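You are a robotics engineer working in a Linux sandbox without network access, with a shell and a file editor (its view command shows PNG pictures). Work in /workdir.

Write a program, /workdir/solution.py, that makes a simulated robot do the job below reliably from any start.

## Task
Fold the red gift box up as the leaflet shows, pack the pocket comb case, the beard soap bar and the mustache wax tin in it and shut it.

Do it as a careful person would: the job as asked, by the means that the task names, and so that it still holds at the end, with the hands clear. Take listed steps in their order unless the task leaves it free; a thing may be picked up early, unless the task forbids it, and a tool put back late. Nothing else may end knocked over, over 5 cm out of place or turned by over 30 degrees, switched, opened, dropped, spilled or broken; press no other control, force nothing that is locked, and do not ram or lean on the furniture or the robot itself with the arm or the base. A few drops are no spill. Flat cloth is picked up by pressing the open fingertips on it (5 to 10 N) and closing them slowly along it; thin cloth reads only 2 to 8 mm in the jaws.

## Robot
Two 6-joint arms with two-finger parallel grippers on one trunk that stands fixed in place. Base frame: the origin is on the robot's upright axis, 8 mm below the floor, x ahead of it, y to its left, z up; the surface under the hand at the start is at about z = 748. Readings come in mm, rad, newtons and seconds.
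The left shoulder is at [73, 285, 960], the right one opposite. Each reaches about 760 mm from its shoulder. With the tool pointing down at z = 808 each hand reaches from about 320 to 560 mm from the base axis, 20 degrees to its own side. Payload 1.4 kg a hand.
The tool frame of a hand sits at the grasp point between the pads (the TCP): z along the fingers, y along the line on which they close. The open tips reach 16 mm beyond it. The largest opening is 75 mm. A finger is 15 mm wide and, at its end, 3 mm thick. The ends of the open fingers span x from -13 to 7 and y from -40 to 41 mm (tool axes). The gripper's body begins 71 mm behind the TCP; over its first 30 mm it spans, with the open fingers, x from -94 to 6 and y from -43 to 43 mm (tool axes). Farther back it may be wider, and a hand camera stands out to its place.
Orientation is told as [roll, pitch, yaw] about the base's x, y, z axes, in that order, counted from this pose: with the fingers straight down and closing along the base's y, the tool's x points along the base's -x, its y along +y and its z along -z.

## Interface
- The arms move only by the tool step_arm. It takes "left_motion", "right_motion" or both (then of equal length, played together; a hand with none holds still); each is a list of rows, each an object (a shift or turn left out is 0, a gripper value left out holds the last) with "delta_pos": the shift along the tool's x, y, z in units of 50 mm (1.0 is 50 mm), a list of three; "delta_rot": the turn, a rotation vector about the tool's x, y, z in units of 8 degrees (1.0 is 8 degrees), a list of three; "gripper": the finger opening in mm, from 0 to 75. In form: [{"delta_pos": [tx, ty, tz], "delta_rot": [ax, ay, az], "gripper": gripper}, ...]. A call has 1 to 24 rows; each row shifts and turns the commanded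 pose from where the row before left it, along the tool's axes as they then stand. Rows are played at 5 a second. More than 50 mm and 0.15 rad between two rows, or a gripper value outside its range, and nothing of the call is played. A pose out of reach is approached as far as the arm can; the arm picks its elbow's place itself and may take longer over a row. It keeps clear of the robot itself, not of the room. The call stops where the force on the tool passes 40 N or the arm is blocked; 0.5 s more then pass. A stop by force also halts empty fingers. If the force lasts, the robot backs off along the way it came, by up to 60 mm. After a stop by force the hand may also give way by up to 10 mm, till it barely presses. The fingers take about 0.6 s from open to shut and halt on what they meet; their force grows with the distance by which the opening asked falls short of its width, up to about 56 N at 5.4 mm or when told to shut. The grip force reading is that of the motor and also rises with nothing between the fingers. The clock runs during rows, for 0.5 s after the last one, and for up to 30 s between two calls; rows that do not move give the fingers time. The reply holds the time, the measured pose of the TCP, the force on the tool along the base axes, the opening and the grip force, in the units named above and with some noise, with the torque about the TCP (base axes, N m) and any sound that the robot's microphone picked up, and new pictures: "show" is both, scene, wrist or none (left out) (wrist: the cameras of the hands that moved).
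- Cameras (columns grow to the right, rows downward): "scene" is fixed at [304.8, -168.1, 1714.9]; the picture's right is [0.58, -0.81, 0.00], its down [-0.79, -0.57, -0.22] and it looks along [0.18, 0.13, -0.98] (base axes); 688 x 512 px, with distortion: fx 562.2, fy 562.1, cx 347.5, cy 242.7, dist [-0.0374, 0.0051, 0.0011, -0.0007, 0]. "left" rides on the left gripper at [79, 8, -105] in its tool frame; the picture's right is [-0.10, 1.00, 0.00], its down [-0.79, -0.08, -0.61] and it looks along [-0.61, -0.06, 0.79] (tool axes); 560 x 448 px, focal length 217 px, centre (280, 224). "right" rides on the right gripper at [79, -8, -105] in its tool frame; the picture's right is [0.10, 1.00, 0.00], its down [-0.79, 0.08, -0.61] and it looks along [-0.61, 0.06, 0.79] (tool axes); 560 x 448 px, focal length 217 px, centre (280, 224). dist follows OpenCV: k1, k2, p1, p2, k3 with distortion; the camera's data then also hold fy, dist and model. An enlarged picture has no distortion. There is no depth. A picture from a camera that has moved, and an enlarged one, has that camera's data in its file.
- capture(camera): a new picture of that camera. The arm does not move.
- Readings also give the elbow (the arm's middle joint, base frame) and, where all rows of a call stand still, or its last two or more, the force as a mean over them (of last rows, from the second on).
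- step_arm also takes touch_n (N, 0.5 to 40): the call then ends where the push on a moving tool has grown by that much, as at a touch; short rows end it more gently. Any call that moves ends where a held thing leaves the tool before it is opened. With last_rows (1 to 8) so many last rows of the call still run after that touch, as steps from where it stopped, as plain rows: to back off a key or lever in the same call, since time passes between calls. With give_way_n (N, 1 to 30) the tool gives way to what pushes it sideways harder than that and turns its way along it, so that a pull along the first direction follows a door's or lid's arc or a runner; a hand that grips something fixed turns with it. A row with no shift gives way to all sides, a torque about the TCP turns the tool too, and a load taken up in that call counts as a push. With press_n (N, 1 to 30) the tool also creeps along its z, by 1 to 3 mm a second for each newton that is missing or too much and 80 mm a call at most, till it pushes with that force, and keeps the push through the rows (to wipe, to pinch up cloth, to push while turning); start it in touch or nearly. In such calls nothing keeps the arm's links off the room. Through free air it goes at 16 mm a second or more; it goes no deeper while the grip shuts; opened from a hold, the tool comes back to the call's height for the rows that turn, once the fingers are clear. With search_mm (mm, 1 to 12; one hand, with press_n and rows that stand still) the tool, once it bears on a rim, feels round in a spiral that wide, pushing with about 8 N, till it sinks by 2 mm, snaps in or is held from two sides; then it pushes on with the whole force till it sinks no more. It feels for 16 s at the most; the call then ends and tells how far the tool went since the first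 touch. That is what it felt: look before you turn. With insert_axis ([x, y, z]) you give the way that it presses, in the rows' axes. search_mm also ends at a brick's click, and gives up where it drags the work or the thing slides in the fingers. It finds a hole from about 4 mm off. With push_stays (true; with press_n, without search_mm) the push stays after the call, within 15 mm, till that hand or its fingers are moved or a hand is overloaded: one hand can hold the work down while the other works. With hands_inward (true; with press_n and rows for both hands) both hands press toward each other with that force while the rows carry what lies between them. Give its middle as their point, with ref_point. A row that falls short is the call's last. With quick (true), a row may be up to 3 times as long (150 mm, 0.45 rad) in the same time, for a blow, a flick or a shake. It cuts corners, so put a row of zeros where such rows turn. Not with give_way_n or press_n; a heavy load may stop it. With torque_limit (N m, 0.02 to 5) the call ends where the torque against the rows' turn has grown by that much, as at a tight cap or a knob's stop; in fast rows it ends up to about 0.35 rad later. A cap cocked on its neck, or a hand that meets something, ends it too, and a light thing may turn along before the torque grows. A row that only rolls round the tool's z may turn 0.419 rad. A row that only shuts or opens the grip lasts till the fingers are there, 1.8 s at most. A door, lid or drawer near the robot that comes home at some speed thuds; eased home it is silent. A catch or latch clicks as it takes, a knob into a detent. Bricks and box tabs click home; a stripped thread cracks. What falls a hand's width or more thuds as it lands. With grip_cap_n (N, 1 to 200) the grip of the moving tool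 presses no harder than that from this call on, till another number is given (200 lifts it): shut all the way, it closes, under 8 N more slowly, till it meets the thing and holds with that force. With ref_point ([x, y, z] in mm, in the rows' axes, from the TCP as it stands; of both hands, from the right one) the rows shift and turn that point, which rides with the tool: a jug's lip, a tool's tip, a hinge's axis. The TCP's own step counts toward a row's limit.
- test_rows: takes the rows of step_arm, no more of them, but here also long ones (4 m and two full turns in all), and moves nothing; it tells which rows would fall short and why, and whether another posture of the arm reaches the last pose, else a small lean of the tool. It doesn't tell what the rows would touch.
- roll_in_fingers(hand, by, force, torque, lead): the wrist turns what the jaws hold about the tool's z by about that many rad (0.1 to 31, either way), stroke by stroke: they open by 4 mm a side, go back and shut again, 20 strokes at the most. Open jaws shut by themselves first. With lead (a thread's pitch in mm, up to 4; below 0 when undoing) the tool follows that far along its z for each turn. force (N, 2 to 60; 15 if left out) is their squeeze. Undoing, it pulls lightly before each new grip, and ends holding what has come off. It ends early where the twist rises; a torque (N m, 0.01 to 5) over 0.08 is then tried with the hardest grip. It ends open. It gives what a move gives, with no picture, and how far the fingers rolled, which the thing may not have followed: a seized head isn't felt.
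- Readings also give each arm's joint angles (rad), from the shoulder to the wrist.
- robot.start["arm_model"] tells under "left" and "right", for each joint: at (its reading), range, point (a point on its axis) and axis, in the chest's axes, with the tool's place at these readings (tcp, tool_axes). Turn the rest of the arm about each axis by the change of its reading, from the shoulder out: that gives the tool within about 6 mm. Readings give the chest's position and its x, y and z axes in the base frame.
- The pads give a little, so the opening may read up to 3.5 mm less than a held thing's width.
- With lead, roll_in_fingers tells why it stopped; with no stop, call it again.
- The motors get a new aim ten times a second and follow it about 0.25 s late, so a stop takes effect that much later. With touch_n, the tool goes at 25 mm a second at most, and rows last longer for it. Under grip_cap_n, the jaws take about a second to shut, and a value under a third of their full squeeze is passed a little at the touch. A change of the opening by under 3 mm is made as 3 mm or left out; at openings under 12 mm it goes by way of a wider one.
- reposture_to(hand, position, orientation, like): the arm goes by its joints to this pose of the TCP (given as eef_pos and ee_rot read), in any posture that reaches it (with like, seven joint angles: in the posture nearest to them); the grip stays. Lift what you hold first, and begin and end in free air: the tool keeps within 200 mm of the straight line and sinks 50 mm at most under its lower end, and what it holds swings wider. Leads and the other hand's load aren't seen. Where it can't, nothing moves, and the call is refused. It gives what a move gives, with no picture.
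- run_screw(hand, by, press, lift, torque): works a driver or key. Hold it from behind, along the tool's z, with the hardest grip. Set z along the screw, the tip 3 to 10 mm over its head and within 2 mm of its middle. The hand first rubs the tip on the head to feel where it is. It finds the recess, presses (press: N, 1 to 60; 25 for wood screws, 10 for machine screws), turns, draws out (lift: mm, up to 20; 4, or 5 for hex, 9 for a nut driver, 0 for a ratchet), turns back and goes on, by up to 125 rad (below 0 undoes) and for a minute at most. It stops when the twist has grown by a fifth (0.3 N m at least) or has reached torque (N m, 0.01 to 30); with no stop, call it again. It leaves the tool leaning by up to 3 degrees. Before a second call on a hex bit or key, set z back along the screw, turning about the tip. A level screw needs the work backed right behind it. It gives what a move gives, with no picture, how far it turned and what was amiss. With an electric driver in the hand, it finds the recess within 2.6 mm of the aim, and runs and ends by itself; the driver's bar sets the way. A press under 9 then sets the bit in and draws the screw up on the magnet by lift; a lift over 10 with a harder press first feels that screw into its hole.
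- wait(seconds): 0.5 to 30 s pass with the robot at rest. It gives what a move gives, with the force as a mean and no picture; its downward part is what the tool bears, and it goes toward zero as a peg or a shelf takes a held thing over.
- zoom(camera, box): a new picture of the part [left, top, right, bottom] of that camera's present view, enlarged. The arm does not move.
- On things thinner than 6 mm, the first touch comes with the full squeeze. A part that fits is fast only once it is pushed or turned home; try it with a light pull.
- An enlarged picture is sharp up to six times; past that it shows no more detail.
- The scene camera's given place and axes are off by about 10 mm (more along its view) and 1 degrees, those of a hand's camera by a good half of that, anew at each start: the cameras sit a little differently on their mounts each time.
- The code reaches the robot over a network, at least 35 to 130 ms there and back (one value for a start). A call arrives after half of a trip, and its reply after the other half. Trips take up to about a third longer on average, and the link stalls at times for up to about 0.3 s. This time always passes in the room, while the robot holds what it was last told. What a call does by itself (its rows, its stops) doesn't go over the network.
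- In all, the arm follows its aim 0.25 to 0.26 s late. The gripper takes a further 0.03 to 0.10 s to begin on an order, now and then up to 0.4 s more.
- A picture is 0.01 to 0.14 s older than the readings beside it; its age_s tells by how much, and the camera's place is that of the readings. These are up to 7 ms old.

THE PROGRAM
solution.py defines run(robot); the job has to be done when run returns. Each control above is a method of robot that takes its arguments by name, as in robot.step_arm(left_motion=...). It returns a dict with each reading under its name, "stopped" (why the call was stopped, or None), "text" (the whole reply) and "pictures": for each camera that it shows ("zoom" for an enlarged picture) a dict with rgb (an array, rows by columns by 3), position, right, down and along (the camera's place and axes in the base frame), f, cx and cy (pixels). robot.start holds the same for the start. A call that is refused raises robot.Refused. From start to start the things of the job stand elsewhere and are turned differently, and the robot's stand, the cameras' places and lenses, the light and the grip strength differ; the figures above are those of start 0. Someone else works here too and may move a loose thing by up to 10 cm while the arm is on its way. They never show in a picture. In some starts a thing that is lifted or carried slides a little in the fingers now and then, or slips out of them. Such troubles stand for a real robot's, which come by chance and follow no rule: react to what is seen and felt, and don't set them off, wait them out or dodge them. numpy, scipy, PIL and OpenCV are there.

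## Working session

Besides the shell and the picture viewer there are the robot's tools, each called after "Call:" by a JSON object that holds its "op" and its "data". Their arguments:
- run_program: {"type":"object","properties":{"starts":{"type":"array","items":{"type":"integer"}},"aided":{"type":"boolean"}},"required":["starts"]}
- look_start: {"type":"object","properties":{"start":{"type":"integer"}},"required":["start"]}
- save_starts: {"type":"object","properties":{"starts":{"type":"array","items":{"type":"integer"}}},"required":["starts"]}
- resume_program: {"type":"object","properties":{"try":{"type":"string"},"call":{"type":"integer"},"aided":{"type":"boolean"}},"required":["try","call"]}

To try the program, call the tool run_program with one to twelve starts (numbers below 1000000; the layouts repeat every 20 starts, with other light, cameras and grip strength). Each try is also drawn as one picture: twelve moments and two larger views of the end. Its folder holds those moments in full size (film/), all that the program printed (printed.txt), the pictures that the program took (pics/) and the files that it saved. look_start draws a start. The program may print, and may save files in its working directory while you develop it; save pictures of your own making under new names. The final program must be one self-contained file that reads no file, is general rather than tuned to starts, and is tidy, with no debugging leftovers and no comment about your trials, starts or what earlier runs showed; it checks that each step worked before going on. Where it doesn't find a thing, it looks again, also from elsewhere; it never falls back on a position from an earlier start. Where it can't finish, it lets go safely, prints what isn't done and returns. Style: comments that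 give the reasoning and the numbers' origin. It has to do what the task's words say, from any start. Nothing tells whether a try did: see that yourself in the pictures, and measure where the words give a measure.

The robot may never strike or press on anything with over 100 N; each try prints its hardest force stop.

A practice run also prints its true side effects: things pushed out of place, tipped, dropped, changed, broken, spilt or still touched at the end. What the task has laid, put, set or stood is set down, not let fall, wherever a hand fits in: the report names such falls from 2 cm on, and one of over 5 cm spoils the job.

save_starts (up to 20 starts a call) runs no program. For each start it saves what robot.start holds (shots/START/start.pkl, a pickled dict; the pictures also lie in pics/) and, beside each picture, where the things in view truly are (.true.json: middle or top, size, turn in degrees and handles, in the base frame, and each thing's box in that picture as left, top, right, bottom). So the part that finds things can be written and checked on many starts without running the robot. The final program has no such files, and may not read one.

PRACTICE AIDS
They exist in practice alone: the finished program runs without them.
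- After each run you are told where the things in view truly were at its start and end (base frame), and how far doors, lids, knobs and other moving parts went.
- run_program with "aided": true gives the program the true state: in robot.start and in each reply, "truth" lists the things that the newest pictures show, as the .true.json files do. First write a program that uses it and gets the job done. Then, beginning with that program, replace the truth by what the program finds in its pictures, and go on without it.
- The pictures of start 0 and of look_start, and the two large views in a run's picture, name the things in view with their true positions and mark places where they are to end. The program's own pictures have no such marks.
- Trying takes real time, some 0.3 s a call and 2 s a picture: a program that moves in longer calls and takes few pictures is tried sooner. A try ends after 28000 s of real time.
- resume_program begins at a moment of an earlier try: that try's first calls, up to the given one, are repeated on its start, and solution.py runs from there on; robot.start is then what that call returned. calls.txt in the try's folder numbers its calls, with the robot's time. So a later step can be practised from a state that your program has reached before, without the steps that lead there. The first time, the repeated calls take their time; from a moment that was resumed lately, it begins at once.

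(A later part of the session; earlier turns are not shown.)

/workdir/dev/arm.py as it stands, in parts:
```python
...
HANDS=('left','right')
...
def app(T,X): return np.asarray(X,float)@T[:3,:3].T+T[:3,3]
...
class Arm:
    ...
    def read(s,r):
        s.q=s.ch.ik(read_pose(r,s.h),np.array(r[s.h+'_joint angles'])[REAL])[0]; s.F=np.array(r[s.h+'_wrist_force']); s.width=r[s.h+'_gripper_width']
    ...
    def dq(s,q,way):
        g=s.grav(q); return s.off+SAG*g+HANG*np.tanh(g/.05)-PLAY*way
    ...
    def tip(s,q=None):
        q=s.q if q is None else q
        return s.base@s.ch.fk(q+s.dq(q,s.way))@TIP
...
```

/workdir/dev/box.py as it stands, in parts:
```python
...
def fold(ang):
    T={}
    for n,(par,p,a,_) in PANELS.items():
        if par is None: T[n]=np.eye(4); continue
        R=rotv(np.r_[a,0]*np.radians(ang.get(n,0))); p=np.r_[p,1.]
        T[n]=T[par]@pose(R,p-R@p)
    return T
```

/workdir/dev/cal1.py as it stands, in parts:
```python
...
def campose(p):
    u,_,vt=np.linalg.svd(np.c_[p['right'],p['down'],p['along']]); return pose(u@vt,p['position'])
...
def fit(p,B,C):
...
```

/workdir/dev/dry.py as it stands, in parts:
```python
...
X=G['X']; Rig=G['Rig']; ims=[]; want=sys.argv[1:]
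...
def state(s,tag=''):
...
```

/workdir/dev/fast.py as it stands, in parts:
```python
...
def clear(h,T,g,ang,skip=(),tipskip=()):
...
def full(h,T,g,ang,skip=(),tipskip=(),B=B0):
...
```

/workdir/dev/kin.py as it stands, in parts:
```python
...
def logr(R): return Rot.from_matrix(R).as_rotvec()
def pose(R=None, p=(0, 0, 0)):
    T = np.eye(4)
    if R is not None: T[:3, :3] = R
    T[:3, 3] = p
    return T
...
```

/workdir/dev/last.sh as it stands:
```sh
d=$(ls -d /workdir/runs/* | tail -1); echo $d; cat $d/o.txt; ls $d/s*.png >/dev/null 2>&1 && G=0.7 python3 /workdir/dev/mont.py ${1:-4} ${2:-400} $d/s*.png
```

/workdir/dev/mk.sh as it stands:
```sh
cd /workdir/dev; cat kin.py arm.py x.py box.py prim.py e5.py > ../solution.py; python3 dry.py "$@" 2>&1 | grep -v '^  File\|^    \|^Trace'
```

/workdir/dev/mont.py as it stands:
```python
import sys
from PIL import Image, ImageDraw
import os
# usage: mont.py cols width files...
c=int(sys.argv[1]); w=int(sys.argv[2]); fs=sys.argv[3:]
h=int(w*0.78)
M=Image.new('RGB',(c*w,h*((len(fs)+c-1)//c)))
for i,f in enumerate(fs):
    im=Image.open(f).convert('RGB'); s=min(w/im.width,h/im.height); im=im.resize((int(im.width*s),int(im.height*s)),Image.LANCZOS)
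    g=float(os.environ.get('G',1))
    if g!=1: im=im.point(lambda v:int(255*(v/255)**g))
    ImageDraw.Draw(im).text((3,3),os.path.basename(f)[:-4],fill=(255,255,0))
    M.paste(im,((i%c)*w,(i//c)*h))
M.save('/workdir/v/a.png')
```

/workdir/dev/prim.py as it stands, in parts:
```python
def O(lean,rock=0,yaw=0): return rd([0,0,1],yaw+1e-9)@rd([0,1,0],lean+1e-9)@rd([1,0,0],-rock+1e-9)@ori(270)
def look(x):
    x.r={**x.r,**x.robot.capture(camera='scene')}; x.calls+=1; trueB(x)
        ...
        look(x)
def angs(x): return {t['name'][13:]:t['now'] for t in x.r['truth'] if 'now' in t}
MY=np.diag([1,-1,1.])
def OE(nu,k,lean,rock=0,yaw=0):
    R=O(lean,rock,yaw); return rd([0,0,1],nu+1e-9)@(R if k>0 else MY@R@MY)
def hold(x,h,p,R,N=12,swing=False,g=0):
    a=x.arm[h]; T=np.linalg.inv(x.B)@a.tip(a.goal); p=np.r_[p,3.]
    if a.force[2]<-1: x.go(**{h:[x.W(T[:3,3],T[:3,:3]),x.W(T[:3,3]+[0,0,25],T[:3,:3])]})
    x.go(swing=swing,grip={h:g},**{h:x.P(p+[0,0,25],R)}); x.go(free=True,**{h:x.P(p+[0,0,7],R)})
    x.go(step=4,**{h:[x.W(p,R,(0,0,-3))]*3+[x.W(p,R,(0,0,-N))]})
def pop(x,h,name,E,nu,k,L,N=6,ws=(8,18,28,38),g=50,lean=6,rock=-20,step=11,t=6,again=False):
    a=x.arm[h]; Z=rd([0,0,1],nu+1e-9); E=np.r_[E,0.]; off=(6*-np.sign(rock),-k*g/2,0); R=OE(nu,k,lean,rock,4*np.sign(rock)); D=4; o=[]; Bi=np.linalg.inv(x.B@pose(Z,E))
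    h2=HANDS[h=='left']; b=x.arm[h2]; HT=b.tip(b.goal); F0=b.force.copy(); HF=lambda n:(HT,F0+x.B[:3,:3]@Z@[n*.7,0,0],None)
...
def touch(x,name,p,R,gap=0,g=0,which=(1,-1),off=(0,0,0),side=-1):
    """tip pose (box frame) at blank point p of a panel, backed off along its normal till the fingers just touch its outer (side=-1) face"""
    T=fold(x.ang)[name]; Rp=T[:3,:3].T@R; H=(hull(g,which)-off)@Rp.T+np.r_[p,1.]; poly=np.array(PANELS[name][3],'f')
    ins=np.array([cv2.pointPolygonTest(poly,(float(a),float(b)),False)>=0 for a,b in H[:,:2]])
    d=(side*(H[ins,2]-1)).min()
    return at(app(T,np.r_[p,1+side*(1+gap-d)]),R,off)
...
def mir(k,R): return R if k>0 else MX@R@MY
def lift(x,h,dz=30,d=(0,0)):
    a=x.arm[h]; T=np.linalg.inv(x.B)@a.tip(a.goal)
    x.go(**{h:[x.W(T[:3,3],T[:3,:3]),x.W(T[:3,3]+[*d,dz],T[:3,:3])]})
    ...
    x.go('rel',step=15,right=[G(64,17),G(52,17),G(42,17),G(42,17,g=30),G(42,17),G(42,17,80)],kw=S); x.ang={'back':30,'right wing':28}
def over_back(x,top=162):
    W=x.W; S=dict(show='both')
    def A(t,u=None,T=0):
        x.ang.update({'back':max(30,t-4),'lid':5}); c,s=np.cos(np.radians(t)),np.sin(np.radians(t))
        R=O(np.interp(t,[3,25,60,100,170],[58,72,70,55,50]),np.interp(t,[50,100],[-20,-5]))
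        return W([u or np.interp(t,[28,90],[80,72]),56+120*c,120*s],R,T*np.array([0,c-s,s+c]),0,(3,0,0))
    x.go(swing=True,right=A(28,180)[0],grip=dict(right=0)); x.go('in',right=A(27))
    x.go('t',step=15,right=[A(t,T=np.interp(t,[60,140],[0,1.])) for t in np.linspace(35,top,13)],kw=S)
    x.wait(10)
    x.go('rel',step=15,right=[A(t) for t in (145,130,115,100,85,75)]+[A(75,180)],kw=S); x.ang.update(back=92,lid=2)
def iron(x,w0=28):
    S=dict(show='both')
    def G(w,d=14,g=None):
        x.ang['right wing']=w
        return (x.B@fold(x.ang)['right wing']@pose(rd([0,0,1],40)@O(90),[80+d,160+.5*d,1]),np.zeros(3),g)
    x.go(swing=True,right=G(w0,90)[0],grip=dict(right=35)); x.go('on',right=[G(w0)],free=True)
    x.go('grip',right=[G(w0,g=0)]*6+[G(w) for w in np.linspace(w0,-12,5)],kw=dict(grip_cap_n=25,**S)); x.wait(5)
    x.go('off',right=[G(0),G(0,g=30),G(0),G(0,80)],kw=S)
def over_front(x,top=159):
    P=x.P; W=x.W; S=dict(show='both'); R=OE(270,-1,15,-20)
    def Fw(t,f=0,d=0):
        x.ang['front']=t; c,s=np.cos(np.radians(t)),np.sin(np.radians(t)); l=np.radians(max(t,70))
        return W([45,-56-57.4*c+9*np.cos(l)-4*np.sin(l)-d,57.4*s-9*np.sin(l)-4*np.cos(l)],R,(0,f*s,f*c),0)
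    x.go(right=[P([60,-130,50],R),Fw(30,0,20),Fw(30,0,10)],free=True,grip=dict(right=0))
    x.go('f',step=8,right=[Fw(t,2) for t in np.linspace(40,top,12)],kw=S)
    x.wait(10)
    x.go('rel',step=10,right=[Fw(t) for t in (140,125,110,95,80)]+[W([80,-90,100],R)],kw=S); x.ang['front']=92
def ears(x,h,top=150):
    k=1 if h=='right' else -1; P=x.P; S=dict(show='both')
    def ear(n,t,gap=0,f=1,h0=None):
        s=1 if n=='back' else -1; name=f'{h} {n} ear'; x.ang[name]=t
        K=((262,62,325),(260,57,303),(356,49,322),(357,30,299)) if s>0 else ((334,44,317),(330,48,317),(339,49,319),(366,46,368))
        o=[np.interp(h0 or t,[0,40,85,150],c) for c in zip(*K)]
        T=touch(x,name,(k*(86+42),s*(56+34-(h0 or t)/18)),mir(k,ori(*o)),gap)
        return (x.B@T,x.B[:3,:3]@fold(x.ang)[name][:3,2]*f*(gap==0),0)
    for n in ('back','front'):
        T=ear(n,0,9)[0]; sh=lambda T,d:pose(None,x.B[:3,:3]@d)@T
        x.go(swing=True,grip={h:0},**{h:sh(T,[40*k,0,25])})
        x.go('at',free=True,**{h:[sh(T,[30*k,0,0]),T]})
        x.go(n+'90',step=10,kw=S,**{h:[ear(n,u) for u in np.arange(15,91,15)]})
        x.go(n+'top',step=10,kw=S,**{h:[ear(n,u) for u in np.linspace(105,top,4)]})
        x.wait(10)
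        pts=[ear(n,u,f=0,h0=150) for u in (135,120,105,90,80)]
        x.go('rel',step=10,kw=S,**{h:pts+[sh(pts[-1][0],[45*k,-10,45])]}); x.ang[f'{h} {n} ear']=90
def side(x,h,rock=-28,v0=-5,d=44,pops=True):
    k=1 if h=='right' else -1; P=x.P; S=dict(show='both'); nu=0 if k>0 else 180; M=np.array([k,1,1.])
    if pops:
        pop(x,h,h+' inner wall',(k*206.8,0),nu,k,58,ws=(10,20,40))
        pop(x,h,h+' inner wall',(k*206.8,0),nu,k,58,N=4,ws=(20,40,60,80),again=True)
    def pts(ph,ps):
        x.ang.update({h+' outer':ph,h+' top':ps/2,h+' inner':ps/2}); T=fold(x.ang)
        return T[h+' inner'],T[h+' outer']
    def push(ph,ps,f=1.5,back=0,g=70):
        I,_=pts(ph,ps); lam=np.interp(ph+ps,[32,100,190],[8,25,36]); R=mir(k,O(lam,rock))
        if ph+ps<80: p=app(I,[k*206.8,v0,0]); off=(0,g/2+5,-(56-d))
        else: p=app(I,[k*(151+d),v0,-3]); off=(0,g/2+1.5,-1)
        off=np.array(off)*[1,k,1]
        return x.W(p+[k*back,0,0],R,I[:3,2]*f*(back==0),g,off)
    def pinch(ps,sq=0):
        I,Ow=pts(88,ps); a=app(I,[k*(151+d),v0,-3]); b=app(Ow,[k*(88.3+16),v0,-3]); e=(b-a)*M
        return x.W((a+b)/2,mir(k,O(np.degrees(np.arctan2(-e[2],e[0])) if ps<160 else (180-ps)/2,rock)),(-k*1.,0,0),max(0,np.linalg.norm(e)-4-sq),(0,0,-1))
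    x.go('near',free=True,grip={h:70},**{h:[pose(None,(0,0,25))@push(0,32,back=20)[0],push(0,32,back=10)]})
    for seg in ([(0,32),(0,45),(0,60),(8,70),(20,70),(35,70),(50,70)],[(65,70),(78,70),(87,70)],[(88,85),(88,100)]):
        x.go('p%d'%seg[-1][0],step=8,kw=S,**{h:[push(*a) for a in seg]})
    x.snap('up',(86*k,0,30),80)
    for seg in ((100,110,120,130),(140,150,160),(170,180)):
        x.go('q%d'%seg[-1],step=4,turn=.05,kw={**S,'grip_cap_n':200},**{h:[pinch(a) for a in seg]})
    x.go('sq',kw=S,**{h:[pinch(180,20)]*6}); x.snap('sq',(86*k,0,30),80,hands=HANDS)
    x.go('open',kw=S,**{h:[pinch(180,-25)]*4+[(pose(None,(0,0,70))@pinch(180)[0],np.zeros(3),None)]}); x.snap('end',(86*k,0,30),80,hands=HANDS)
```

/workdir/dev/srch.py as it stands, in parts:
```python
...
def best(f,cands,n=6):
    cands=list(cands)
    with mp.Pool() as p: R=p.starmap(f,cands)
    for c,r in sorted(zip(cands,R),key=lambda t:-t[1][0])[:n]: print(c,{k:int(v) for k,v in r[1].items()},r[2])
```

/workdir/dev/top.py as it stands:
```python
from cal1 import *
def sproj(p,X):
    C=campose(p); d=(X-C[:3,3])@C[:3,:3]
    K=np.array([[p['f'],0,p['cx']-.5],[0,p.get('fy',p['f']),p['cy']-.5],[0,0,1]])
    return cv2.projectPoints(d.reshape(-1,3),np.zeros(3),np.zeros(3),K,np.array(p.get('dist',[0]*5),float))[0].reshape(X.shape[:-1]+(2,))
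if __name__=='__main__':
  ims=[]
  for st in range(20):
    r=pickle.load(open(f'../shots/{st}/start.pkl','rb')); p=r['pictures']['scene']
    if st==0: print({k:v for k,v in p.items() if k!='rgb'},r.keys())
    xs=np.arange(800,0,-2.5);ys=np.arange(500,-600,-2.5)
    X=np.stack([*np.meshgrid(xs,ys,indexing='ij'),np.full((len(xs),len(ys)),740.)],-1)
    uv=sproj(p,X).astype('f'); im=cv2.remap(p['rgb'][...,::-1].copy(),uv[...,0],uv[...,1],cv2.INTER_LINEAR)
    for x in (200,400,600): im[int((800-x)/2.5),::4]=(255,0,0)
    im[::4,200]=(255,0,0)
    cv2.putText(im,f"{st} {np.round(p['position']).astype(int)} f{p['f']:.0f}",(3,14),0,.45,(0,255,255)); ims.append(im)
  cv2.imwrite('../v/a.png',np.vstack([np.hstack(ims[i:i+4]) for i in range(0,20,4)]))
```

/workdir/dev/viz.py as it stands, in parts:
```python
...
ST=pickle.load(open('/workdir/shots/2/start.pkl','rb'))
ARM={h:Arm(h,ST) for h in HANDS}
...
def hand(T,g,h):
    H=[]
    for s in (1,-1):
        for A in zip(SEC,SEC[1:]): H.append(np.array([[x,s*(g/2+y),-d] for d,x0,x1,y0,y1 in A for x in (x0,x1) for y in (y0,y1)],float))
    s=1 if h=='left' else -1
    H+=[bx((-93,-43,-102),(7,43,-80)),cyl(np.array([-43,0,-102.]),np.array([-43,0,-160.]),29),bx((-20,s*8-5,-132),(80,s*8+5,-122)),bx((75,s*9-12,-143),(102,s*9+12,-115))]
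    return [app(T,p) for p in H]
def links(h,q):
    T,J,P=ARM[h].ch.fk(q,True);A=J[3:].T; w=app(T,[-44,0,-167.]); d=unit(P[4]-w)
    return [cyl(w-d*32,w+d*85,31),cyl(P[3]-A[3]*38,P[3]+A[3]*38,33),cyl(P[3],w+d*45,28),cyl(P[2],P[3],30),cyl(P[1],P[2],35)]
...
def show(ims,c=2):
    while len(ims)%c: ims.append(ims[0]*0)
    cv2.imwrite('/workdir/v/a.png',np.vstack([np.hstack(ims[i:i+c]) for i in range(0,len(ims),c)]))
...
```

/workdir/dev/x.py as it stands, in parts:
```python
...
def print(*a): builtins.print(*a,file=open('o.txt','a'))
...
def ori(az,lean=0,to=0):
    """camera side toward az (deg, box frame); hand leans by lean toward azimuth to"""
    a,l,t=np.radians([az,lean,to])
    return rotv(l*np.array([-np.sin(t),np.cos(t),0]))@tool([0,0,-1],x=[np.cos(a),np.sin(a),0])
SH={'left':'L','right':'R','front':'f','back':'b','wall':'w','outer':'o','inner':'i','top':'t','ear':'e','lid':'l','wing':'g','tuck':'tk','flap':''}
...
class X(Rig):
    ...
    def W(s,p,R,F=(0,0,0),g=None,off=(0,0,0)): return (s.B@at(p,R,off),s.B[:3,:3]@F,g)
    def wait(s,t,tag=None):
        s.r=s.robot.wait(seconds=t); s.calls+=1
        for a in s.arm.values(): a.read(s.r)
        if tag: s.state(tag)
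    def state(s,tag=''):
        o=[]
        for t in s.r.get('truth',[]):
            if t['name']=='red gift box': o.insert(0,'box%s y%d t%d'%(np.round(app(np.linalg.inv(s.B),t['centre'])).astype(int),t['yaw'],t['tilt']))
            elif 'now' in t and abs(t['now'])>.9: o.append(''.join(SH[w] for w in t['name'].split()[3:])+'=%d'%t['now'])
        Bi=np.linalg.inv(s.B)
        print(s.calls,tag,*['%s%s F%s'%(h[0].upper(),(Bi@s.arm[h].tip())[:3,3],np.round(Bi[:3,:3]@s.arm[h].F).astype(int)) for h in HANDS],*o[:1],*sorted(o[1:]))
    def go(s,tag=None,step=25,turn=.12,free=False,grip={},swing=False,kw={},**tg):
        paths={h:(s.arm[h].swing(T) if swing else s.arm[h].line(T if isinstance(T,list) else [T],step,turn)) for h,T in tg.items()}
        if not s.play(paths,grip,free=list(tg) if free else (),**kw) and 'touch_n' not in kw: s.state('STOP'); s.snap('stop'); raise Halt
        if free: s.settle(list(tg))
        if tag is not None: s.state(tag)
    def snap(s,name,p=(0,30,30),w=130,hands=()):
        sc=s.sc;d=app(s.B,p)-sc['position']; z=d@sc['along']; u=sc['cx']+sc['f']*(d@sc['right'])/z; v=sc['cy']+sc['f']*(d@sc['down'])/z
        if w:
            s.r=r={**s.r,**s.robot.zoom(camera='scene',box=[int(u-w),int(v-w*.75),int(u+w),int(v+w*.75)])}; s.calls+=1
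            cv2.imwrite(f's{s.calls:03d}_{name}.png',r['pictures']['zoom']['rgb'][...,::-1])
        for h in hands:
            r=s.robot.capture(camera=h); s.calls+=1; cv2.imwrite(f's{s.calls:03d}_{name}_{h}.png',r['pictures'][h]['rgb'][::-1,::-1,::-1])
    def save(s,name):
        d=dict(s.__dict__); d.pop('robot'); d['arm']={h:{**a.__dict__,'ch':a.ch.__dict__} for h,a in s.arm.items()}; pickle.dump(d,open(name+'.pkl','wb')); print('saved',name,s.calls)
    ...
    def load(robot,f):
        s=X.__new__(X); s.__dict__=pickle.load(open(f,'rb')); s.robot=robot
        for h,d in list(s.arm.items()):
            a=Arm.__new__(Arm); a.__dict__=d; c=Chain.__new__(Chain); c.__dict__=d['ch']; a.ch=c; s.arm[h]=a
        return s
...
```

```bash
cd /workdir/dev && ls ../runs/041_start2/pics | tail -42 | grep png | tr '\n' ' '; ls ../runs/039_start2/pics | grep zoom; cat ../runs/039_start2/pics/$(ls ../runs/039_start2/pics | grep zoom.json | head -1); cat cal1.py cal7.py
```

```text
182_scene.png 188_right.png 188_scene.png 189_right.png 189_scene.png 191_right.png 191_scene.png 193_scene.png 199_right.png 199_scene.png 200_right.png 200_scene.png 202_right.png 202_scene.png 208_right.png 208_scene.png 209_right.png 209_scene.png 211_right.png 211_scene.png 212_zoom.png 213_zoom.json
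213_zoom.png
224_zoom.json
224_zoom.png
231_zoom.json
231_zoom.png
233_zoom.json
233_zoom.png
{"position": [168.2, -256.0, 1771.4], "right": [0.7068, -0.7074, 0.0], "down": [-0.6677, -0.6672, -0.3302], "along": [0.2336, 0.2334, -0.9439], "f": 1430.8, "cx": 350.2, "cy": 263.4, "age_s": 0.061}import pickle,sys,cv2
from kin import *
from scipy.optimize import least_squares
from scipy.ndimage import map_coordinates
np.set_printoptions(suppress=True,precision=2,linewidth=200)
HALF=[(10.8, -113.4), (86.0, -113.4), (86.0, -112), (112.4, -110.2), (137.4, -96.2), (137.4, -62.0), (133.5, -58.0), (133.5, -56.7), (146.4, -56.7), (146.4, -53.7), (206.8, -50.7), (206.8, -40.0), (208.0, -39.0), (208.0, -20.0), (206.8, -19.0), (206.8, 19.0), (208.0, 20.0), (208.0, 39.0), (206.8, 40.0), (206.8, 50.7), (146.4, 53.7), (146.4, 56.7), (133.5, 56.7), (133.5, 58.0), (137.4, 62.0), (137.4, 96.3), (112.5, 110.3), (86.0, 112.1), (86.6, 116.8), (95.9, 120.9), (104.2, 127.1), (113.0, 136.6), (121.5, 148.5), (129.5, 162.1), (129.5, 201.0), (80.0, 218.6), (80.0, 223.7), (75.7, 223.7), (75.8, 253.5), (74.1, 261.9), (69.2, 269.2), (62.2, 273.9), (53.8, 275.6)]
OUT=np.array(HALF+[(-u,v) for u,v in HALF[::-1]])
def samples(step=4):
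    P=[];N=[];I=[]
    for i,(a,b) in enumerate(zip(OUT[:-1],OUT[1:])):
        L=np.linalg.norm(b-a)
        if L<8 or abs(a[0])==208: continue
        d=(b-a)/L
        for t in np.linspace(2,L-2,max(2,int(L/step))):
            P.append(np.r_[a+d*t,0]);N.append([d[1],-d[0],0]);I.append(i)
    return np.array(P),np.array(N),np.array(I)
SP,SN,SI=samples()
def campose(p):
    u,_,vt=np.linalg.svd(np.c_[p['right'],p['down'],p['along']]); return pose(u@vt,p['position'])
def proj(p,C,X):
    d=(X-C[:3,3])@C[:3,:3]; z=np.maximum(d[:,2],1)
    return np.c_[p['cx']-.5+p['f']*d[:,0]/z,p['cy']-.5+p['f']*d[:,1]/z]
def app(T,X): return X@T[:3,:3].T+T[:3,3]
def find(im,uv,n,rng):
    s=np.arange(-rng-3,rng+3.01,.5)
    X=(uv[:,None]+n[:,None]*s[None,:,None]).astype('f')
    V=cv2.remap(im,X[...,0],X[...,1],cv2.INTER_LINEAR)
    a=V[:,:-10];b=V[:,10:]
    ok=(a[...,0]>1.7*a[...,1])&(a[...,0]>35)&(b[...,0]<1.35*b[...,1])&(b[...,1]>0.8*a[...,0])
    G=V[...,1]; g=(G[:,6:-4]-G[:,4:-6])
    sc=g*ok/(1+(s[5:-5]/rng)**2)
    k=sc.argmax(1); good=sc.max(1)>4
    i=np.arange(len(k))[:,None]; w=G[i,k[:,None]+np.arange(11)]
    d=np.maximum(np.diff(w,axis=1),0)**2
    off=s[k]+ (d*(np.arange(10)*.5+.25)).sum(1)/(d.sum(1)+1e-6)
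    return off,good
def fit(p,B,C):
    im=cv2.GaussianBlur(p['rgb'].astype('f'),(0,0),.7)
    for rng in (30,25,15,8,4,3):
        cb=app(np.linalg.inv(B),C[None,:3,3])[0]
        S=SP.copy(); S[:,2]=np.where(((cb-SP)*SN).sum(1)>0,0,1.6)
        X=app(B,S);uv=proj(p,C,X);n=proj(p,C,app(B,S+SN))-uv;t=proj(p,C,app(B,S+np.cross([0,0,1],SN)))-uv
        t/=np.linalg.norm(t,axis=1)[:,None]+1e-9;n-=t*(n*t).sum(1)[:,None];n/=np.linalg.norm(n,axis=1)[:,None]+1e-9
        off,g=find(im,uv,n,rng); m=(uv+n*(off[:,None]+.38))[g]
        mk=lambda x:pose(rotv(x[3:]/100)@C[:3,:3],C[:3,3]+x[:3])
        f=lambda x:np.r_[((proj(p,mk(x),X[g])-m)*n[g]).sum(1),x*.01*rng]
        r=least_squares(f,np.zeros(6),loss='cauchy',f_scale=rng/6);C=mk(r.x)
    return C,g.sum(),np.median(np.abs(r.fun[:-6])),(S[g],m,n[g],SI[g],r.fun[:-6])
if __name__=='__main__':
    M,TB=pickle.load(open('truthgeo.pkl','rb'))
    for st in (2,4):
        L=pickle.load(open(f'../runs/005_start{st}/log.pkl','rb'))
        z=[t for t in L[0][1]['truth'] if t['name']=='red gift box'][0]['foot_top_z'][0]
        B=pose(rotv([0,0,TB[st][1]]),np.r_[TB[st][0],z]); D=[]
        for i,(c,r) in enumerate(L):
            for h in ('left','right'):
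                if h not in r['pictures']: continue
                p=r['pictures'][h];C0=campose(p);C,n,e,obs=fit(p,B,C0)
                T0=read_pose(r,h);T=C@np.linalg.inv(C0)@T0
                D.append((h,r[h+'_joint angles'],T0,C0,C,n,e,obs,i))
                if 0: print(st,h[0],i,n,'%.2f'%e,T[:3,3]-T0[:3,3],np.degrees(logr(T0[:3,:3].T@T[:3,:3])),np.degrees(logr(T[:3,:3]@T0[:3,:3].T)))
        pickle.dump((B,D,L[0][1]['arm_model']),open(f'cal{st}.pkl','wb'))
from cal1 import *
exec(open('arm.py').read())
PAR={}
for st,h in ((2,'left'),(2,'right')):
    B,D,am=pickle.load(open(f'cal{st}.pkl','rb'))
    L=pickle.load(open(f'../runs/005_start{st}/log.pkl','rb'))
    a=Arm(h,L[0][1]); ch=a.ch; d=[x for x in D if x[0]==h and x[8]>0 and x[5]>70 and x[6]<.15]
    Q=[];M=np.linalg.inv(d[0][2]@TIP)@d[0][3]
    for x in d:
        A=L[x[8]-1][0][h];Bc=L[x[8]][0][h]; qq=np.array(L[x[8]-1][1][h+'_joint angles'])[REAL]; pl=np.zeros(6)
        for t in np.linspace(0,1,15):
            qn=ch.ik(between(A,Bc,t),qq)[0]; pl=np.clip(pl+(qn-qq)/.01,-1,1); qq=qn
        a.read(L[x[8]][1]); Q.append(a.q+a.dq(a.q,pl))
    un=lambda x:(np.radians(x[:6]),pose(rotv(np.radians(np.r_[x[15:17],0])),x[12:15]+ch.pt[0])@pose(None,-ch.pt[0]),M@pose(rotv(np.radians(x[9:12])),x[6:9]))
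    def res(x):
        o,b,m=un(x); out=[]
        for q,dd in zip(Q,d):
            T=b@ch.fk(q+o)@TIP; To=dd[4]@np.linalg.inv(m); out.append(np.r_[T[:3,3]-To[:3,3],np.degrees(logr(T[:3,:3]@To[:3,:3].T))*3])
        return np.array(out)
    x=least_squares(lambda x:np.r_[res(x).ravel(),x*.1],np.zeros(17),loss='soft_l1').x
    print(x,np.median(np.abs(res(x)),0)*1.5); PAR[st,h]=un(x)
pickle.dump(PAR,open('par2.pkl','wb'))
```

```bash
cd /workdir/dev && cat > ovl.py <<'EOF'
# overlay the arm model on a run's picture: ovl.py run call picture ...
from viz import *
import json
from top import sproj
PAR=pickle.load(open('par2.pkl','rb'))
def jl(run):
    f=open(f'../runs/{run}/jl.pkl','rb');D={}
    while True:
        try: c=pickle.load(f); D[c[0]]=c
        except EOFError: return D
ims=[]
for run,call,pic in zip(*[iter(sys.argv[1:])]*3):
    c=jl(run)[int(call)]; p=json.load(open(f'../runs/{run}/pics/{pic}.json')) if 'zoom' in pic else ST['pictures']['scene']; im=cv2.imread(f'../runs/{run}/pics/{pic}.png'); k=1.15 if 'zoom' in pic else 3
    im=cv2.resize((255*(im/255)**.7).astype(np.uint8),None,fx=k,fy=k,interpolation=cv2.INTER_CUBIC)
    B=pickle.load(open('cal2.pkl','rb'))[0]
    for h in ('right',):
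        a=ARM[h]; a.off,a.base,a.mount=PAR[2,h]; q=c[1][h][2]; T=a.tip(q)
        for P in hand(T,0,h)+[app(a.base,P) for P in links(h,q+a.dq(q,a.way))][:2]:
            cv2.polylines(im,[cv2.convexHull((sproj(p,P+[8,-10,0])*k).astype(np.int32))],True,(0,255,0),1)
    if k==3: u,v=(sproj(p,T[:3,3]+[-20,-40,60])*3).astype(int); im=im[max(0,v-294):max(0,v-294)+589,u-395:u+396]
    ims.append(im[:589,:791])
show(ims)
EOF
python3 ovl.py 039_start2 189 224_zoom 041_start2 170 199_scene
```

```text
Traceback (most recent call last):
  File "/workdir/dev/ovl.py", line 22, in <module>
    show(ims)
    ~~~~^^^^^
  File "/workdir/dev/viz.py", line 67, in show
    cv2.imwrite('/workdir/v/a.png',np.vstack([np.hstack(ims[i:i+c]) for i in range(0,len(ims),c)]))
                                              ~~~~~~~~~^^^^^^^^^^^^
ValueError: all the input array dimensions except for the concatenation axis must match exactly, but along dimension 0, the array at index 0 has size 586 and the array at index 1 has size 589
```

View /workdir/v/a.png

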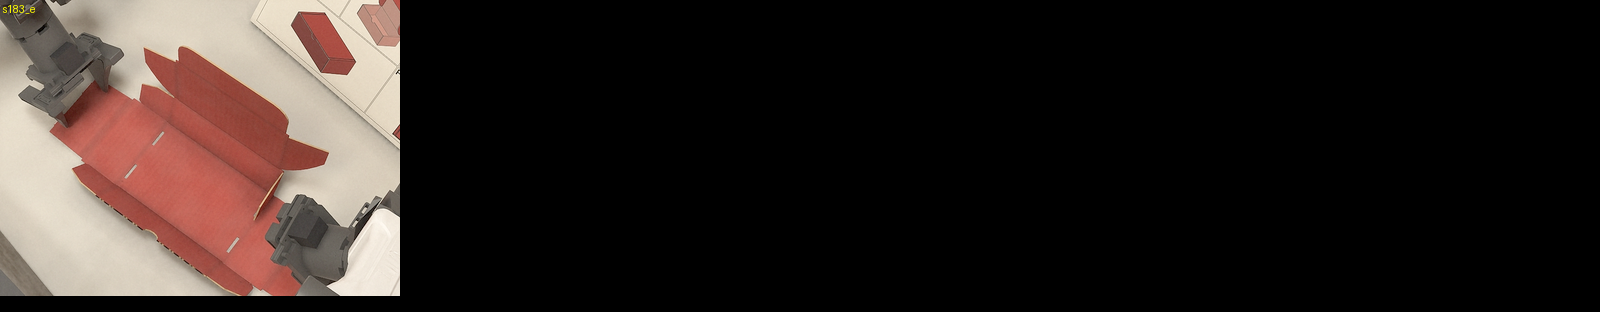

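```bash
cd /workdir/dev && python3 - <<'EOF'
from cal1 import *
import json
p=json.load(open('../runs/039_start2/pics/233_zoom.json'))
S=pickle.load(open('../shots/2/start.pkl','rb'))['pictures']['scene']
K=np.array([[S['f'],0,S['cx']-.5],[0,S['fy'],S['cy']-.5],[0,0,1]]); q=dict(S); K2=K.copy(); K2[1,1]=K[0,0]; q['rgb']=cv2.undistort(S['rgb'],K,np.array(S['dist'],float),None,K2)
B=pickle.load(open('cal2.pkl','rb'))[0]; C0=campose(q); C,n,e,_=fit(q,B,C0); D=C0@np.linalg.inv(C); print(n,e,app(D,B[None,:3,3])-B[:3,3],np.degrees(logr(D[:3,:3]))); pickle.dump(D,open('sc2.pkl','wb'))
EOF
sed -i 's/P+\[8,-10,0\]/app(pickle.load(open("sc2.pkl","rb")),P)/; s/im\[:589,:791\]/im[:580,:780]/' ovl.py; python3 ovl.py 039_start2 189 224_zoom 041_start2 170 199_scene
```

```text
80 0.06780530825550185 [[ -8.47 -23.76  -3.59]] [-0.79  0.69  0.12]
```

View /workdir/v/a.png

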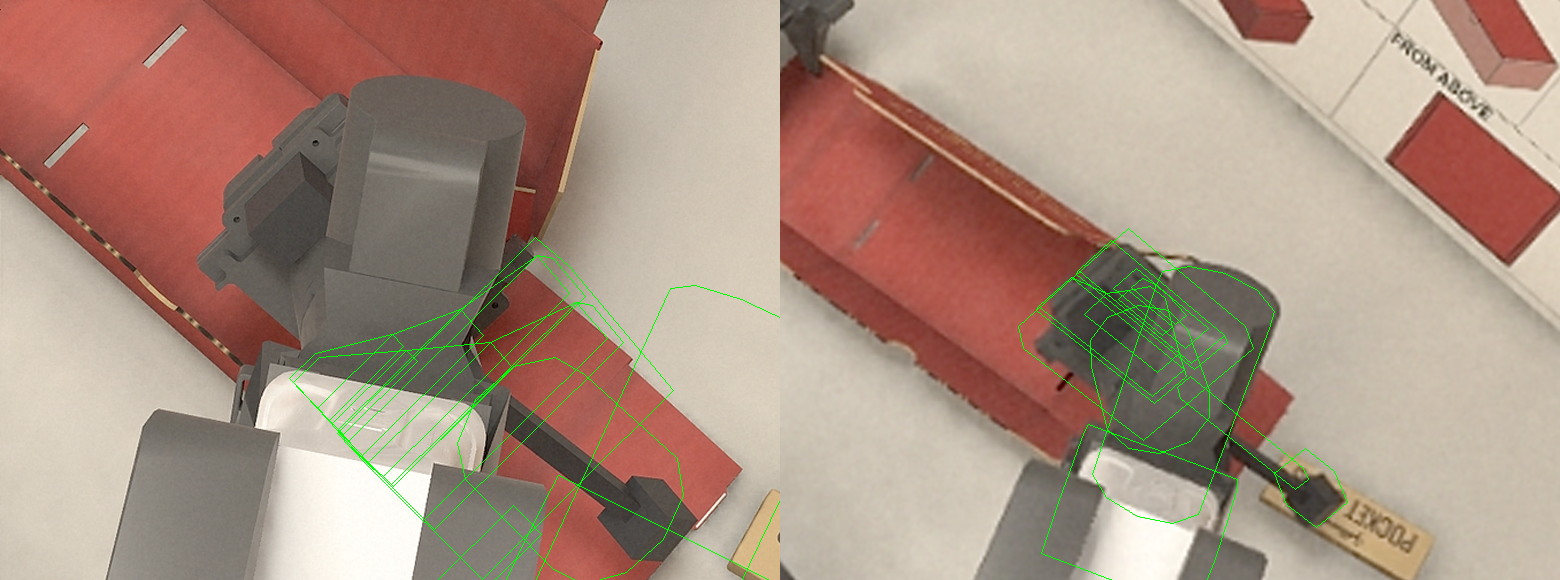

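```bash
cd /workdir/dev && cat > r3.py <<'EOF'
from fast import *
class x: pass
def f(t,az,lean,to):
    name='right back ear'; x.ang={'back':92,'front':92,'lid':3,'right wing':3,name:t}
    try: T=touch(x,name,(86+43,56+33),ori(az,lean,to))
    except ValueError: return -99,{},''
    if clear('right',T,0,x.ang,[name],['back'])[0]<8: return -99,{},''
    _,d,cl=full('right',T,0,x.ang,[name],['back']); d['c']=cl[0]
    d['tip']=-app(np.linalg.inv(fold(x.ang)[name]),T[:3,3])[2]
    return min(d['jm']*3,d['body']*1.5,d['low']*2,cl[0],35)-max(0,d['tip']-10)*.5,d,cl[1]
for t in (0,35,70,100,130,150):
  for azs in ((200,220,240),(270,300),(330,360,390,420)):
    best(f,[(t,az,lean,to) for az in azs for lean in (20,32,44,56,66) for to in (250,270,290,310,330,350,370)],1)
EOF
time python3 r3.py
```

```text
(0, 200, 44, 370) {'jm': 44, 'body': 240, 'low': 21, 'c': 35, 'tip': 5} 11:right wing
(0, 270, 66, 350) {'jm': 24, 'body': 154, 'low': 27, 'c': 39, 'tip': 8} 3:right wing
(0, 330, 56, 370) {'jm': 32, 'body': 232, 'low': 22, 'c': 24, 'tip': 6} 8:right wing
(35, 240, 66, 330) {'jm': 35, 'body': 91, 'low': 26, 'c': 40, 'tip': 6} 4:lid
(35, 270, 66, 350) {'jm': 24, 'body': 126, 'low': 26, 'c': 38, 'tip': 6} 4:right wing
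(35, 390, 56, 330) {'jm': 27, 'body': 102, 'low': 44, 'c': 26, 'tip': 13} 3:right front ear
(70, 240, 66, 330) {'jm': 28, 'body': 71, 'low': 25, 'c': 38, 'tip': 6} 8:right wing
(70, 270, 66, 350) {'jm': 25, 'body': 106, 'low': 25, 'c': 25, 'tip': 4} 3:right wing
(70, 360, 56, 330) {'jm': 26, 'body': 101, 'low': 22, 'c': 23, 'tip': 6} 8:right front ear
(100, 240, 66, 330) {'jm': 23, 'body': 66, 'low': 25, 'c': 22, 'tip': 3} 5:right front ear
(100, 270, 56, 310) {'jm': 25, 'body': 57, 'low': 20, 'c': 10, 'tip': 2} 2:right wing
(100, 360, 44, 330) {'jm': 35, 'body': 136, 'low': 52, 'c': 18, 'tip': 4} 8:right wing
(130, 200, 20, 250) {} 
(130, 270, 56, 290) {'jm': 29, 'body': 57, 'low': 11, 'c': 11, 'tip': 3} 6:right front ear
(130, 360, 32, 290) {'jm': 50, 'body': 121, 'low': 77, 'c': 17, 'tip': 6} 3:front
(150, 200, 20, 250) {} 
(150, 270, 56, 270) {'jm': 42, 'body': 65, 'low': 12, 'c': 13, 'tip': 4} 6:tuck
(150, 360, 32, 270) {'jm': 63, 'body': 123, 'low': 78, 'c': 14, 'tip': 5} 8:front
real	0m7.738s
user	0m12.823s
sys	0m0.363s
```

```bash
cd /workdir/dev
python3 - <<'EOF'
s=open('prim.py').read()
s=s.replace("def over_back(x,top=162):","def over_back(x,top=150,r=95):").replace("56+120*c,120*s],R,T*np.array([0,c-s,s+c])","56+r*c+4*s,r*s-4*c],R,T*np.array([0,c*.7-s*1.3,s*.7+c*1.3])").replace("[-20,-5])\n","[-20,-2])\n").replace("A(28,180)","A(30,180)").replace("right=A(27)","right=A(30)")
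s=s.replace("R=OE(270,-1,15,-20)\n    def Fw","R=OE(270,-1,15,-32)\n    def Fw").replace("return W([45,-56-57.4","return W([62,-56-57.4").replace("Fw(30,0,20),Fw(30,0,10)","Fw(40,0,20),Fw(40,0,10)").replace("[Fw(t,2) for t in np.linspace(40,top,12)]","[Fw(t,2.3) for t in np.linspace(48,top,12)]")
a=s.index('def ears');b=s.index('def side')
s=s[:a]+'''def ears(x,h,top=150):
    k=1 if h=='right' else -1; P=x.P; S=dict(show='both'); sh=lambda T,d:pose(None,x.B[:3,:3]@d)@T
    for n,ts,K,rest in (('back',(0,100),((245,64,340),(245,64,330)),3),
            ('back',(45,70,100,130,top),((360,54,335),(360,54,330),(360,44,325),(360,32,295),(360,31,280)),10),
            ('front',(0,40,85,top),((340,42,330),(334,48,322),(339,49,319),(366,46,368)),10)):
        s=1 if n=='back' else -1; name=f'{h} {n} ear'
        def ear(t,gap=0,f=1):
            x.ang[name]=t; T=touch(x,name,(k*(86+42),s*(56+34-t/18)),mir(k,ori(*[np.interp(t,ts,c) for c in zip(*K)])),gap)
            return (x.B@T,x.B[:3,:3]@fold(x.ang)[name][:3,2]*f*(gap==0),0)
        T=ear(ts[0],9)[0]
        x.go(swing=True,grip={h:0},**{h:sh(T,[40*k,0,25])})
        x.go('at',free=True,**{h:[sh(T,[30*k,0,0]),T]})
        x.go(n+'top',step=10,kw=S,**{h:[ear(u) for u in np.linspace(ts[0],ts[-1],9)[1:]]})
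        x.wait(rest); e=.6*(ts[-1]-13)
        pts=[ear(u,f=0) for u in np.linspace(ts[-1],e,5)[1:]]+[ear(e,10)]
        x.go('rel',step=10,kw=S,**{h:pts+[sh(pts[-1][0],[55*k,0,25])]}); x.ang[name]=90
'''+s[b:]
open('prim.py','w').write(s)
EOF
cat > e5.py <<'EOF'
def run(robot):
    x=X.load(robot,'/workdir/runs/041_start2/a.pkl'); P=x.P; W=x.W; S=dict(show='both')
    x.go(right=P([170,-60,70],ori(340,20,350)))
    hold(x,'left',(-28,22),ori(180,42,180),17,True,44); look(x)
    pop(x,'right','front wall',(50,-113.4),270,-1,57.4,N=10)
    pop(x,'right','front wall',(50,-113.4),270,-1,57.4,N=5,ws=(15,30,45,60,75,85),again=True); x.ang['front']=40
    x.go(right=P([80,-100,90],OE(270,-1,6,-20)))
    hold(x,'left',(-20,30),ori(180,42,180),14,g=10); look(x); x.state()
    over_front(x); x.go(right=P([150,-40,110],ori(340,30,0)))
    lift(x,'left',25,(-40,-20)); hold(x,'left',(-178,0),ori(180,40,180),16,g=70); look(x); x.state(); x.save('b')
    over_back(x); look(x); iron(x); look(x); x.state(); x.save('c')
    ears(x,'right'); x.snap('e'); x.state(); x.save('d')
EOF
sh mk.sh
```

```text
   WARN rows 4 joint (44, 'r3') gap (13.8, 7, 6) body 67 low 20
   WARN rows 6 joint (43, 'r3') gap (11.6, 7, 6) body 50 low 20
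   WARN rows 11 joint (44, 'r3') gap (13.9, 7, 6) body 63 low 20
   WARN rows 6 joint (43, 'r3') gap (13.8, 8, 6) body 50 low 20
 rows 8 joint (54, 'l5') gap (79.4, 8, 6) body 68 low 20
f rows 25 joint (22, 'r3') gap (30.4, 8, 6) body 53 low 20 r4:front=1
rel rows 17 joint (29, 'r3') gap (41.0, 8, 6) body 77 low 20
 rows 9 joint (34, 'l6') gap (280.0, 7, 2) body 145 low 25 l0:left inner=1
in rows 5 joint (22, 'r5') gap (254.4, 2, 0) body 150 low 25 l0:left inner=1 r0:lid=3 r1:right wing=0
t rows 25 joint (30, 'r5') gap (227.0, 2, 0) body 78 low 25 l0:left inner=1 r4:lid=0 r4:right wing=2
rel rows 19 joint (24, 'r5') gap (227.4, 2, 0) body 103 low 25 l0:left inner=1
on rows 4 joint (34, 'r3') gap (235.0, 2, 0) body 150 low 25 l0:left inner=1
grip rows 15 joint (34, 'r6') gap (243.0, 2, 0) body 150 low 25 l0:left inner=1 r5:right wing=0
off rows 7 joint (37, 'r6') gap (245.5, 2, 0) body 150 low 25 l0:left inner=1
 rows 7 joint (37, 'r6') gap (245.5, 2, 0) body 150 low 25 l0:left inner=1
at rows 4 joint (28, 'r5') gap (290.9, 2, 0) body 142 low 25 l0:left inner=1
backtop rows 13 joint (19, 'r4') gap (252.0, 2, 0) body 66 low 24 l0:left inner=1 r0:right back ear=1
rel rows 12 joint (22, 'r4') gap (276.7, 2, 0) body 78 low 25 l0:left inner=1
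at rows 4 joint (29, 'r3') gap (274.4, 6, 2) body 138 low 24 l0:left inner=1
backtop rows 16 joint (23, 'r3') gap (125.1, 7, 8) body 109 low 25 l0:left inner=1 r4:right back ear=1
rel rows 16 joint (22, 'r3') gap (158.5, 6, 8) body 110 low 25 l0:left inner=1
at rows 4 joint (12, 'r3') gap (254.5, 6, 8) body 67 low 25 l0:left inner=1
fronttop rows 17 joint (15, 'r3') gap (198.7, 8, 6) body 80 low 25 l0:left inner=1 r0:right front ear=2
rel rows 16 joint (14, 'r3') gap (213.7, 6, 2) body 91 low 25 l0:left inner=1
 rows 16 joint (14, 'r3') gap (213.7, 6, 2) body 91 low 25 l0:left inner=1
```

Call:
{"op": "resume_program", "data": {"try": "041_start2", "call": 102, "aided": true}}

```text
start 2: the program ran to its end; ended at 359 s after 96 calls; force stops 0; side effects: gift box left inner is still touched; picture: runs/042_start2/film.png
truly, at the start (base frame, mm): red gift box middle [294.0, -11.0, 740.0], turned -96.0 degrees; pocket comb case middle [451.0, -274.0, 747.0], turned 103.0 degrees; red gift box inside top [298.0, -12.0, 741.0], turned -96.0 degrees; beard soap bar middle [376.0, -442.0, 749.0], turned -41.0 degrees; mustache wax tin middle [416.0, 338.0, 748.0], turned 178.0 degrees; red gift box front wall middle [210.0, -2.0, 740.0], turned to 0.0 degrees (shut 90.0, open 0.0); red gift box left outer wall middle [306.0, 106.0, 740.0], turned to -0.0 degrees (shut 90.0, open 0.0); red gift box left front ear middle [223.0, 107.0, 740.0], turned to -0.0 degrees (shut 90.0, open 0.0); red gift box left wall top middle [310.0, 137.0, 740.0], turned to 0.0 degrees (shut 90.0, open 0.0); red gift box right wall top middle [279.0, -159.0, 740.0], turned to 0.0 degrees (shut 90.0, open 0.0); red gift box right inner wall middle [276.0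, -190.0, 740.0], turned to 0.0 degrees (shut 90.0, open 0.0); red gift box back wall middle [379.0, -20.0, 740.0], turned to -0.0 degrees (shut 90.0, open 0.0); red gift box right outer wall middle [282.0, -128.0, 740.0], turned to -0.0 degrees (shut 90.0, open 0.0); red gift box left back ear middle [389.0, 90.0, 740.0], turned to 0.0 degrees (shut 90.0, open 0.0); red gift box left inner wall middle [313.0, 167.0, 740.0], turned to 0.0 degrees (shut 90.0, open 0.0); red gift box right back ear middle [366.0, -130.0, 740.0], turned to 0.0 degrees (shut 90.0, open 0.0)
truly, at the end (base frame, mm): red gift box middle [388.0, -3.0, 740.0], turned -89.0 degrees; pocket comb case middle [451.0, -274.0, 747.0], turned 103.0 degrees; red gift box inside top [392.0, -3.0, 741.0], turned -89.0 degrees; beard soap bar middle [376.0, -442.0, 749.0], turned -41.0 degrees; mustache wax tin middle [416.0, 338.0, 748.0], turned 178.0 degrees; red gift box left inner wall middle [384.0, 177.0, 740.0], turned to 0.2 degrees (shut 90.0, open 0.0); red gift box left wall top middle [385.0, 146.0, 740.0], turned to -0.2 degrees (shut 90.0, open 0.0); red gift box right inner wall middle [393.0, -183.0, 740.0], turned to -0.3 degrees (shut 90.0, open 0.0); red gift box right wall top middle [392.0, -152.0, 741.0], turned to -0.0 degrees (shut 90.0, open 0.0); red gift box left outer wall middle [385.0, 114.0, 740.0], turned to -0.0 degrees (shut 90.0, open 0.0); red gift box right outer wall middle [391.0, -120.0, 740.0], turned to 0.1 degrees (shut 90.0, open 0.0); red gift box right front ear middle [310.0, -116.0, 752.0], turned to -0.0 degrees (shut 90.0, open 0.0); red gift box left back ear middle [449.0, 109.0, 767.0], turned to -1.0 degrees (shut 90.0, open 0.0); red gift box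 right back ear middle [430.0, -89.0, 773.0], turned to 87.4 degrees (shut 90.0, open 0.0); red gift box left front ear middle [305.0, 106.0, 752.0], turned to 1.3 degrees (shut 90.0, open 0.0); red gift box right lid wing middle [476.0, -103.0, 851.0], turned to 0.5 degrees (shut 90.0, open 0.0)
truly, parts that move: red gift box front wall turns from 90 (shut) to 0 (open) degrees: 0 at the start, 0 to 57.8 on the way, 24.5 at the end; red gift box left outer wall turns from 90 (shut) to 0 (open) degrees: -0 at the start, -0.2 to 0.9 on the way, -0 at the end; red gift box left front ear turns from 90 (shut) to 0 (open) degrees: -0 at the start, -0 to 1.3 on the way, 1.3 at the end; red gift box left wall top turns from 90 (shut) to 0 (open) degrees: 0 at the start, -0.3 to 0.2 on the way, -0.2 at the end; red gift box right wall top turns from 90 (shut) to 0 (open) degrees: 0 at the start, 0 to 0.3 on the way, -0 at the end; red gift box right inner wall turns from 90 (shut) to 0 (open) degrees: 0 at the start, -0.3 to 0 on the way, -0.3 at the end; red gift box back wall turns from 90 (shut) to 0 (open) degrees: -0 at the start, -0 to 85 on the way, 74.5 at the end; red gift box right outer wall turns from 90 (shut) to 0 (open) degrees: -0 at the start, -0.1 to 0.2 on the way, 0.1 at the end
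```

```bash
cd /workdir && sh dev/last.sh 4 400 | sed 's/L\[[^]]*\] F\[[^]]*\] //; s/ [A-Za-z]*=-\?1\b//g'
```

```text
/workdir/runs/042_start2
front wall 10 | [-4.5  1.4] 1 [-13.   28.4] 28 [10.2 23.9] 12
front wall 5 | [-7.7  1. ] 9 [-31.6  47.7] 58 [ 8.2 25.4] 31
138  R[  76.7 -106.    89.5] F[1 0 0] box[0 0 1] y-89 t0 bw=29 fw=31
143 f R[ 61.5 -14.7  18.1] F[ 1 -2  1] box[0 1 1] y-89 t0 bw=29 fw=24
145 rel R[ 80.2 -87.4 100.1] F[ 0  0 -2] box[0 1 1] y-89 t0 bw=29 fw=24
155  R[146.4 -40.7 109.2] F[ 0 -2  0] box[0 0 1] y-89 t0
saved b 155
157 in R[ 84.6 145.8  43.8] F[0 0 2] box[0 0 3] y-89 t1 Rlg=31 bw=29
159 t R[ 71.1 -19.8  54.1] F[1 0 2] box[0 0 1] y-89 t0 Lbe=-5 Rbe=-5 Rlg=29 l=13
161 rel R[176.4  88.8  90.4] F[-1 -2  1] box[0 0 1] y-89 t0 Rlg=29
168 on R[ 92.6  44.9 111.9] F[-2  2  0] box[0 0 1] y-89 t0 Rlg=29
169 grip R[ 93.1  52.8 112.9] F[-1 -3  0] box[0 0 2] y-89 t0 Rlg=-11 l=2
171 off R[159.8  47.5 142.9] F[ 0 -1 -1] box[0 0 1] y-89 t0
172  R[159.8  47.5 142.9] F[ 0 -1 -1] box[0 0 1] y-89 t0
saved c 172
177 at R[129.8  76.3  36.2] F[0 0 1] box[0 0 1] y-89 t0 bw=85
178 backtop R[81.7 11.5 27.7] F[ 1  0 -1] box[0 0 1] y-89 t0 Rbe=95 bw=78
180 rel R[178.   34.6  55.4] F[-1  1 -2] box[0 0 1] y-89 t0 Rbe=52
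185 at R[129.   38.6  32.6] F[ 1  0 -2] box[0 0 1] y-89 t0 Rbe=52 bw=78
186 backtop R[48.7 32.9 29.3] F[ 1  0 -1] box[0 0 1] y-89 t0 Rbe=147 bw=74 fw=24
188 rel R[161.4  15.6  52.4] F[ 0  0 -2] box[0 0 1] y-89 t0 Rbe=87
194 at R[127.1 -69.9  34.8] F[ 0 -1  0] box[0 0 1] y-89 t0 Rbe=87 fw=24
195 fronttop R[ 54.4 -32.2  25. ] F[ 0 -2  0] box[0 0 1] y-89 t0 Rbe=87 bw=74 fw=24
197 rel R[160.9 -15.5  54.9] F[-1  1 -2] box[0 0 1] y-89 t0 Rbe=87
198  R[160.9 -15.5  54.9] F[-1  1 -2] box[0 0 1] y-89 t0 Rbe=87
saved d 198
```

```bash
cd /workdir/dev && python3 - <<'EOF'
s=open('x.py').read()
s=s.replace("""            elif 'now' in t and abs(t['now'])>.9: o.append(''.join(SH[w] for w in t['name'].split()[3:])+'=%d'%t['now'])
""","""        o+=[''.join(SH[w] for w in n.split())+'=%.0f'%v for n,v in angs(s).items() if abs(v)>1.9]
""")
s+='''def angs(x):
    T={t['name'][13:]:t for t in x.r.get('truth',[]) if 'now' in t}; A={n:t['now'] for n,t in T.items()}
    def tilt(n):
        a=x.B[:3,:3].T@T[n]['axis']*(1 if 'left' in n else -1); return np.degrees(np.arctan2(a[2],a[1]))
    for n in T:
        if 'back ear' in n: A.setdefault('back wall',tilt(n))
        if 'front ear' in n: A.setdefault('front wall',-tilt(n))
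    for n in T:
        if 'wing' in n and 'back wall' in A: A.setdefault('lid',(tilt(n)+90)%360-90-A['back wall'])
    return A
'''
s=s.replace("for h in HANDS],*o[:1]","for h in getattr(s,'hs',HANDS)],*o[:1]").replace("        paths={h:(s.arm[h].swing","        s.hs=list(tg)\n        paths={h:(s.arm[h].swing")
open('x.py','w').write(s)
s=open('prim.py').read()
s=s.replace("def angs(x): return {t['name'][13:]:t['now'] for t in x.r['truth'] if 'now' in t}\n","")
open('prim.py','w').write(s)
EOF
cat > e5.py <<'EOF'
def run(robot):
    x=X.load(robot,'/workdir/runs/042_start2/c.pkl'); P=x.P; W=x.W; S=dict(show='both')
    def A(t,u=68,f=0,r=48,T=0):
        x.ang.update({'back':t,'lid':0,'front':24}); c,s=np.cos(np.radians(t)),np.sin(np.radians(t))
        R=O(np.interp(t,[90,150],[50,40]),np.interp(t,[80,130],[14,0]))
        return W([u,56+r*c+4*s,r*s-4*c],R,f*np.array([0,-s,c])+T*np.array([0,c,s]),0,(3,0,0))
    x.go(swing=True,right=A(75,190,r=70)[0],grip=dict(right=0)); x.go('in',right=[A(75,170),A(75)],free=True)
    for top,f,w in ((148,3,10),(155,7,10),(160,12,10),(160,12,30)):
        x.go('t',step=10,right=[A(t,f=np.interp(t,[80,100,135,top],[0,2,2,f])) for t in np.linspace(85,top,7)],kw=S)
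        x.wait(w); look(x); x.state('held')
        x.go('rel',step=10,right=[A(t) for t in (135,120,105,90,78)],kw=S); x.wait(3); look(x); x.state()
    x.go(right=A(78,180)); x.save('a')
EOF
sh mk.sh | grep -i warn
```

```text
(no output)
```

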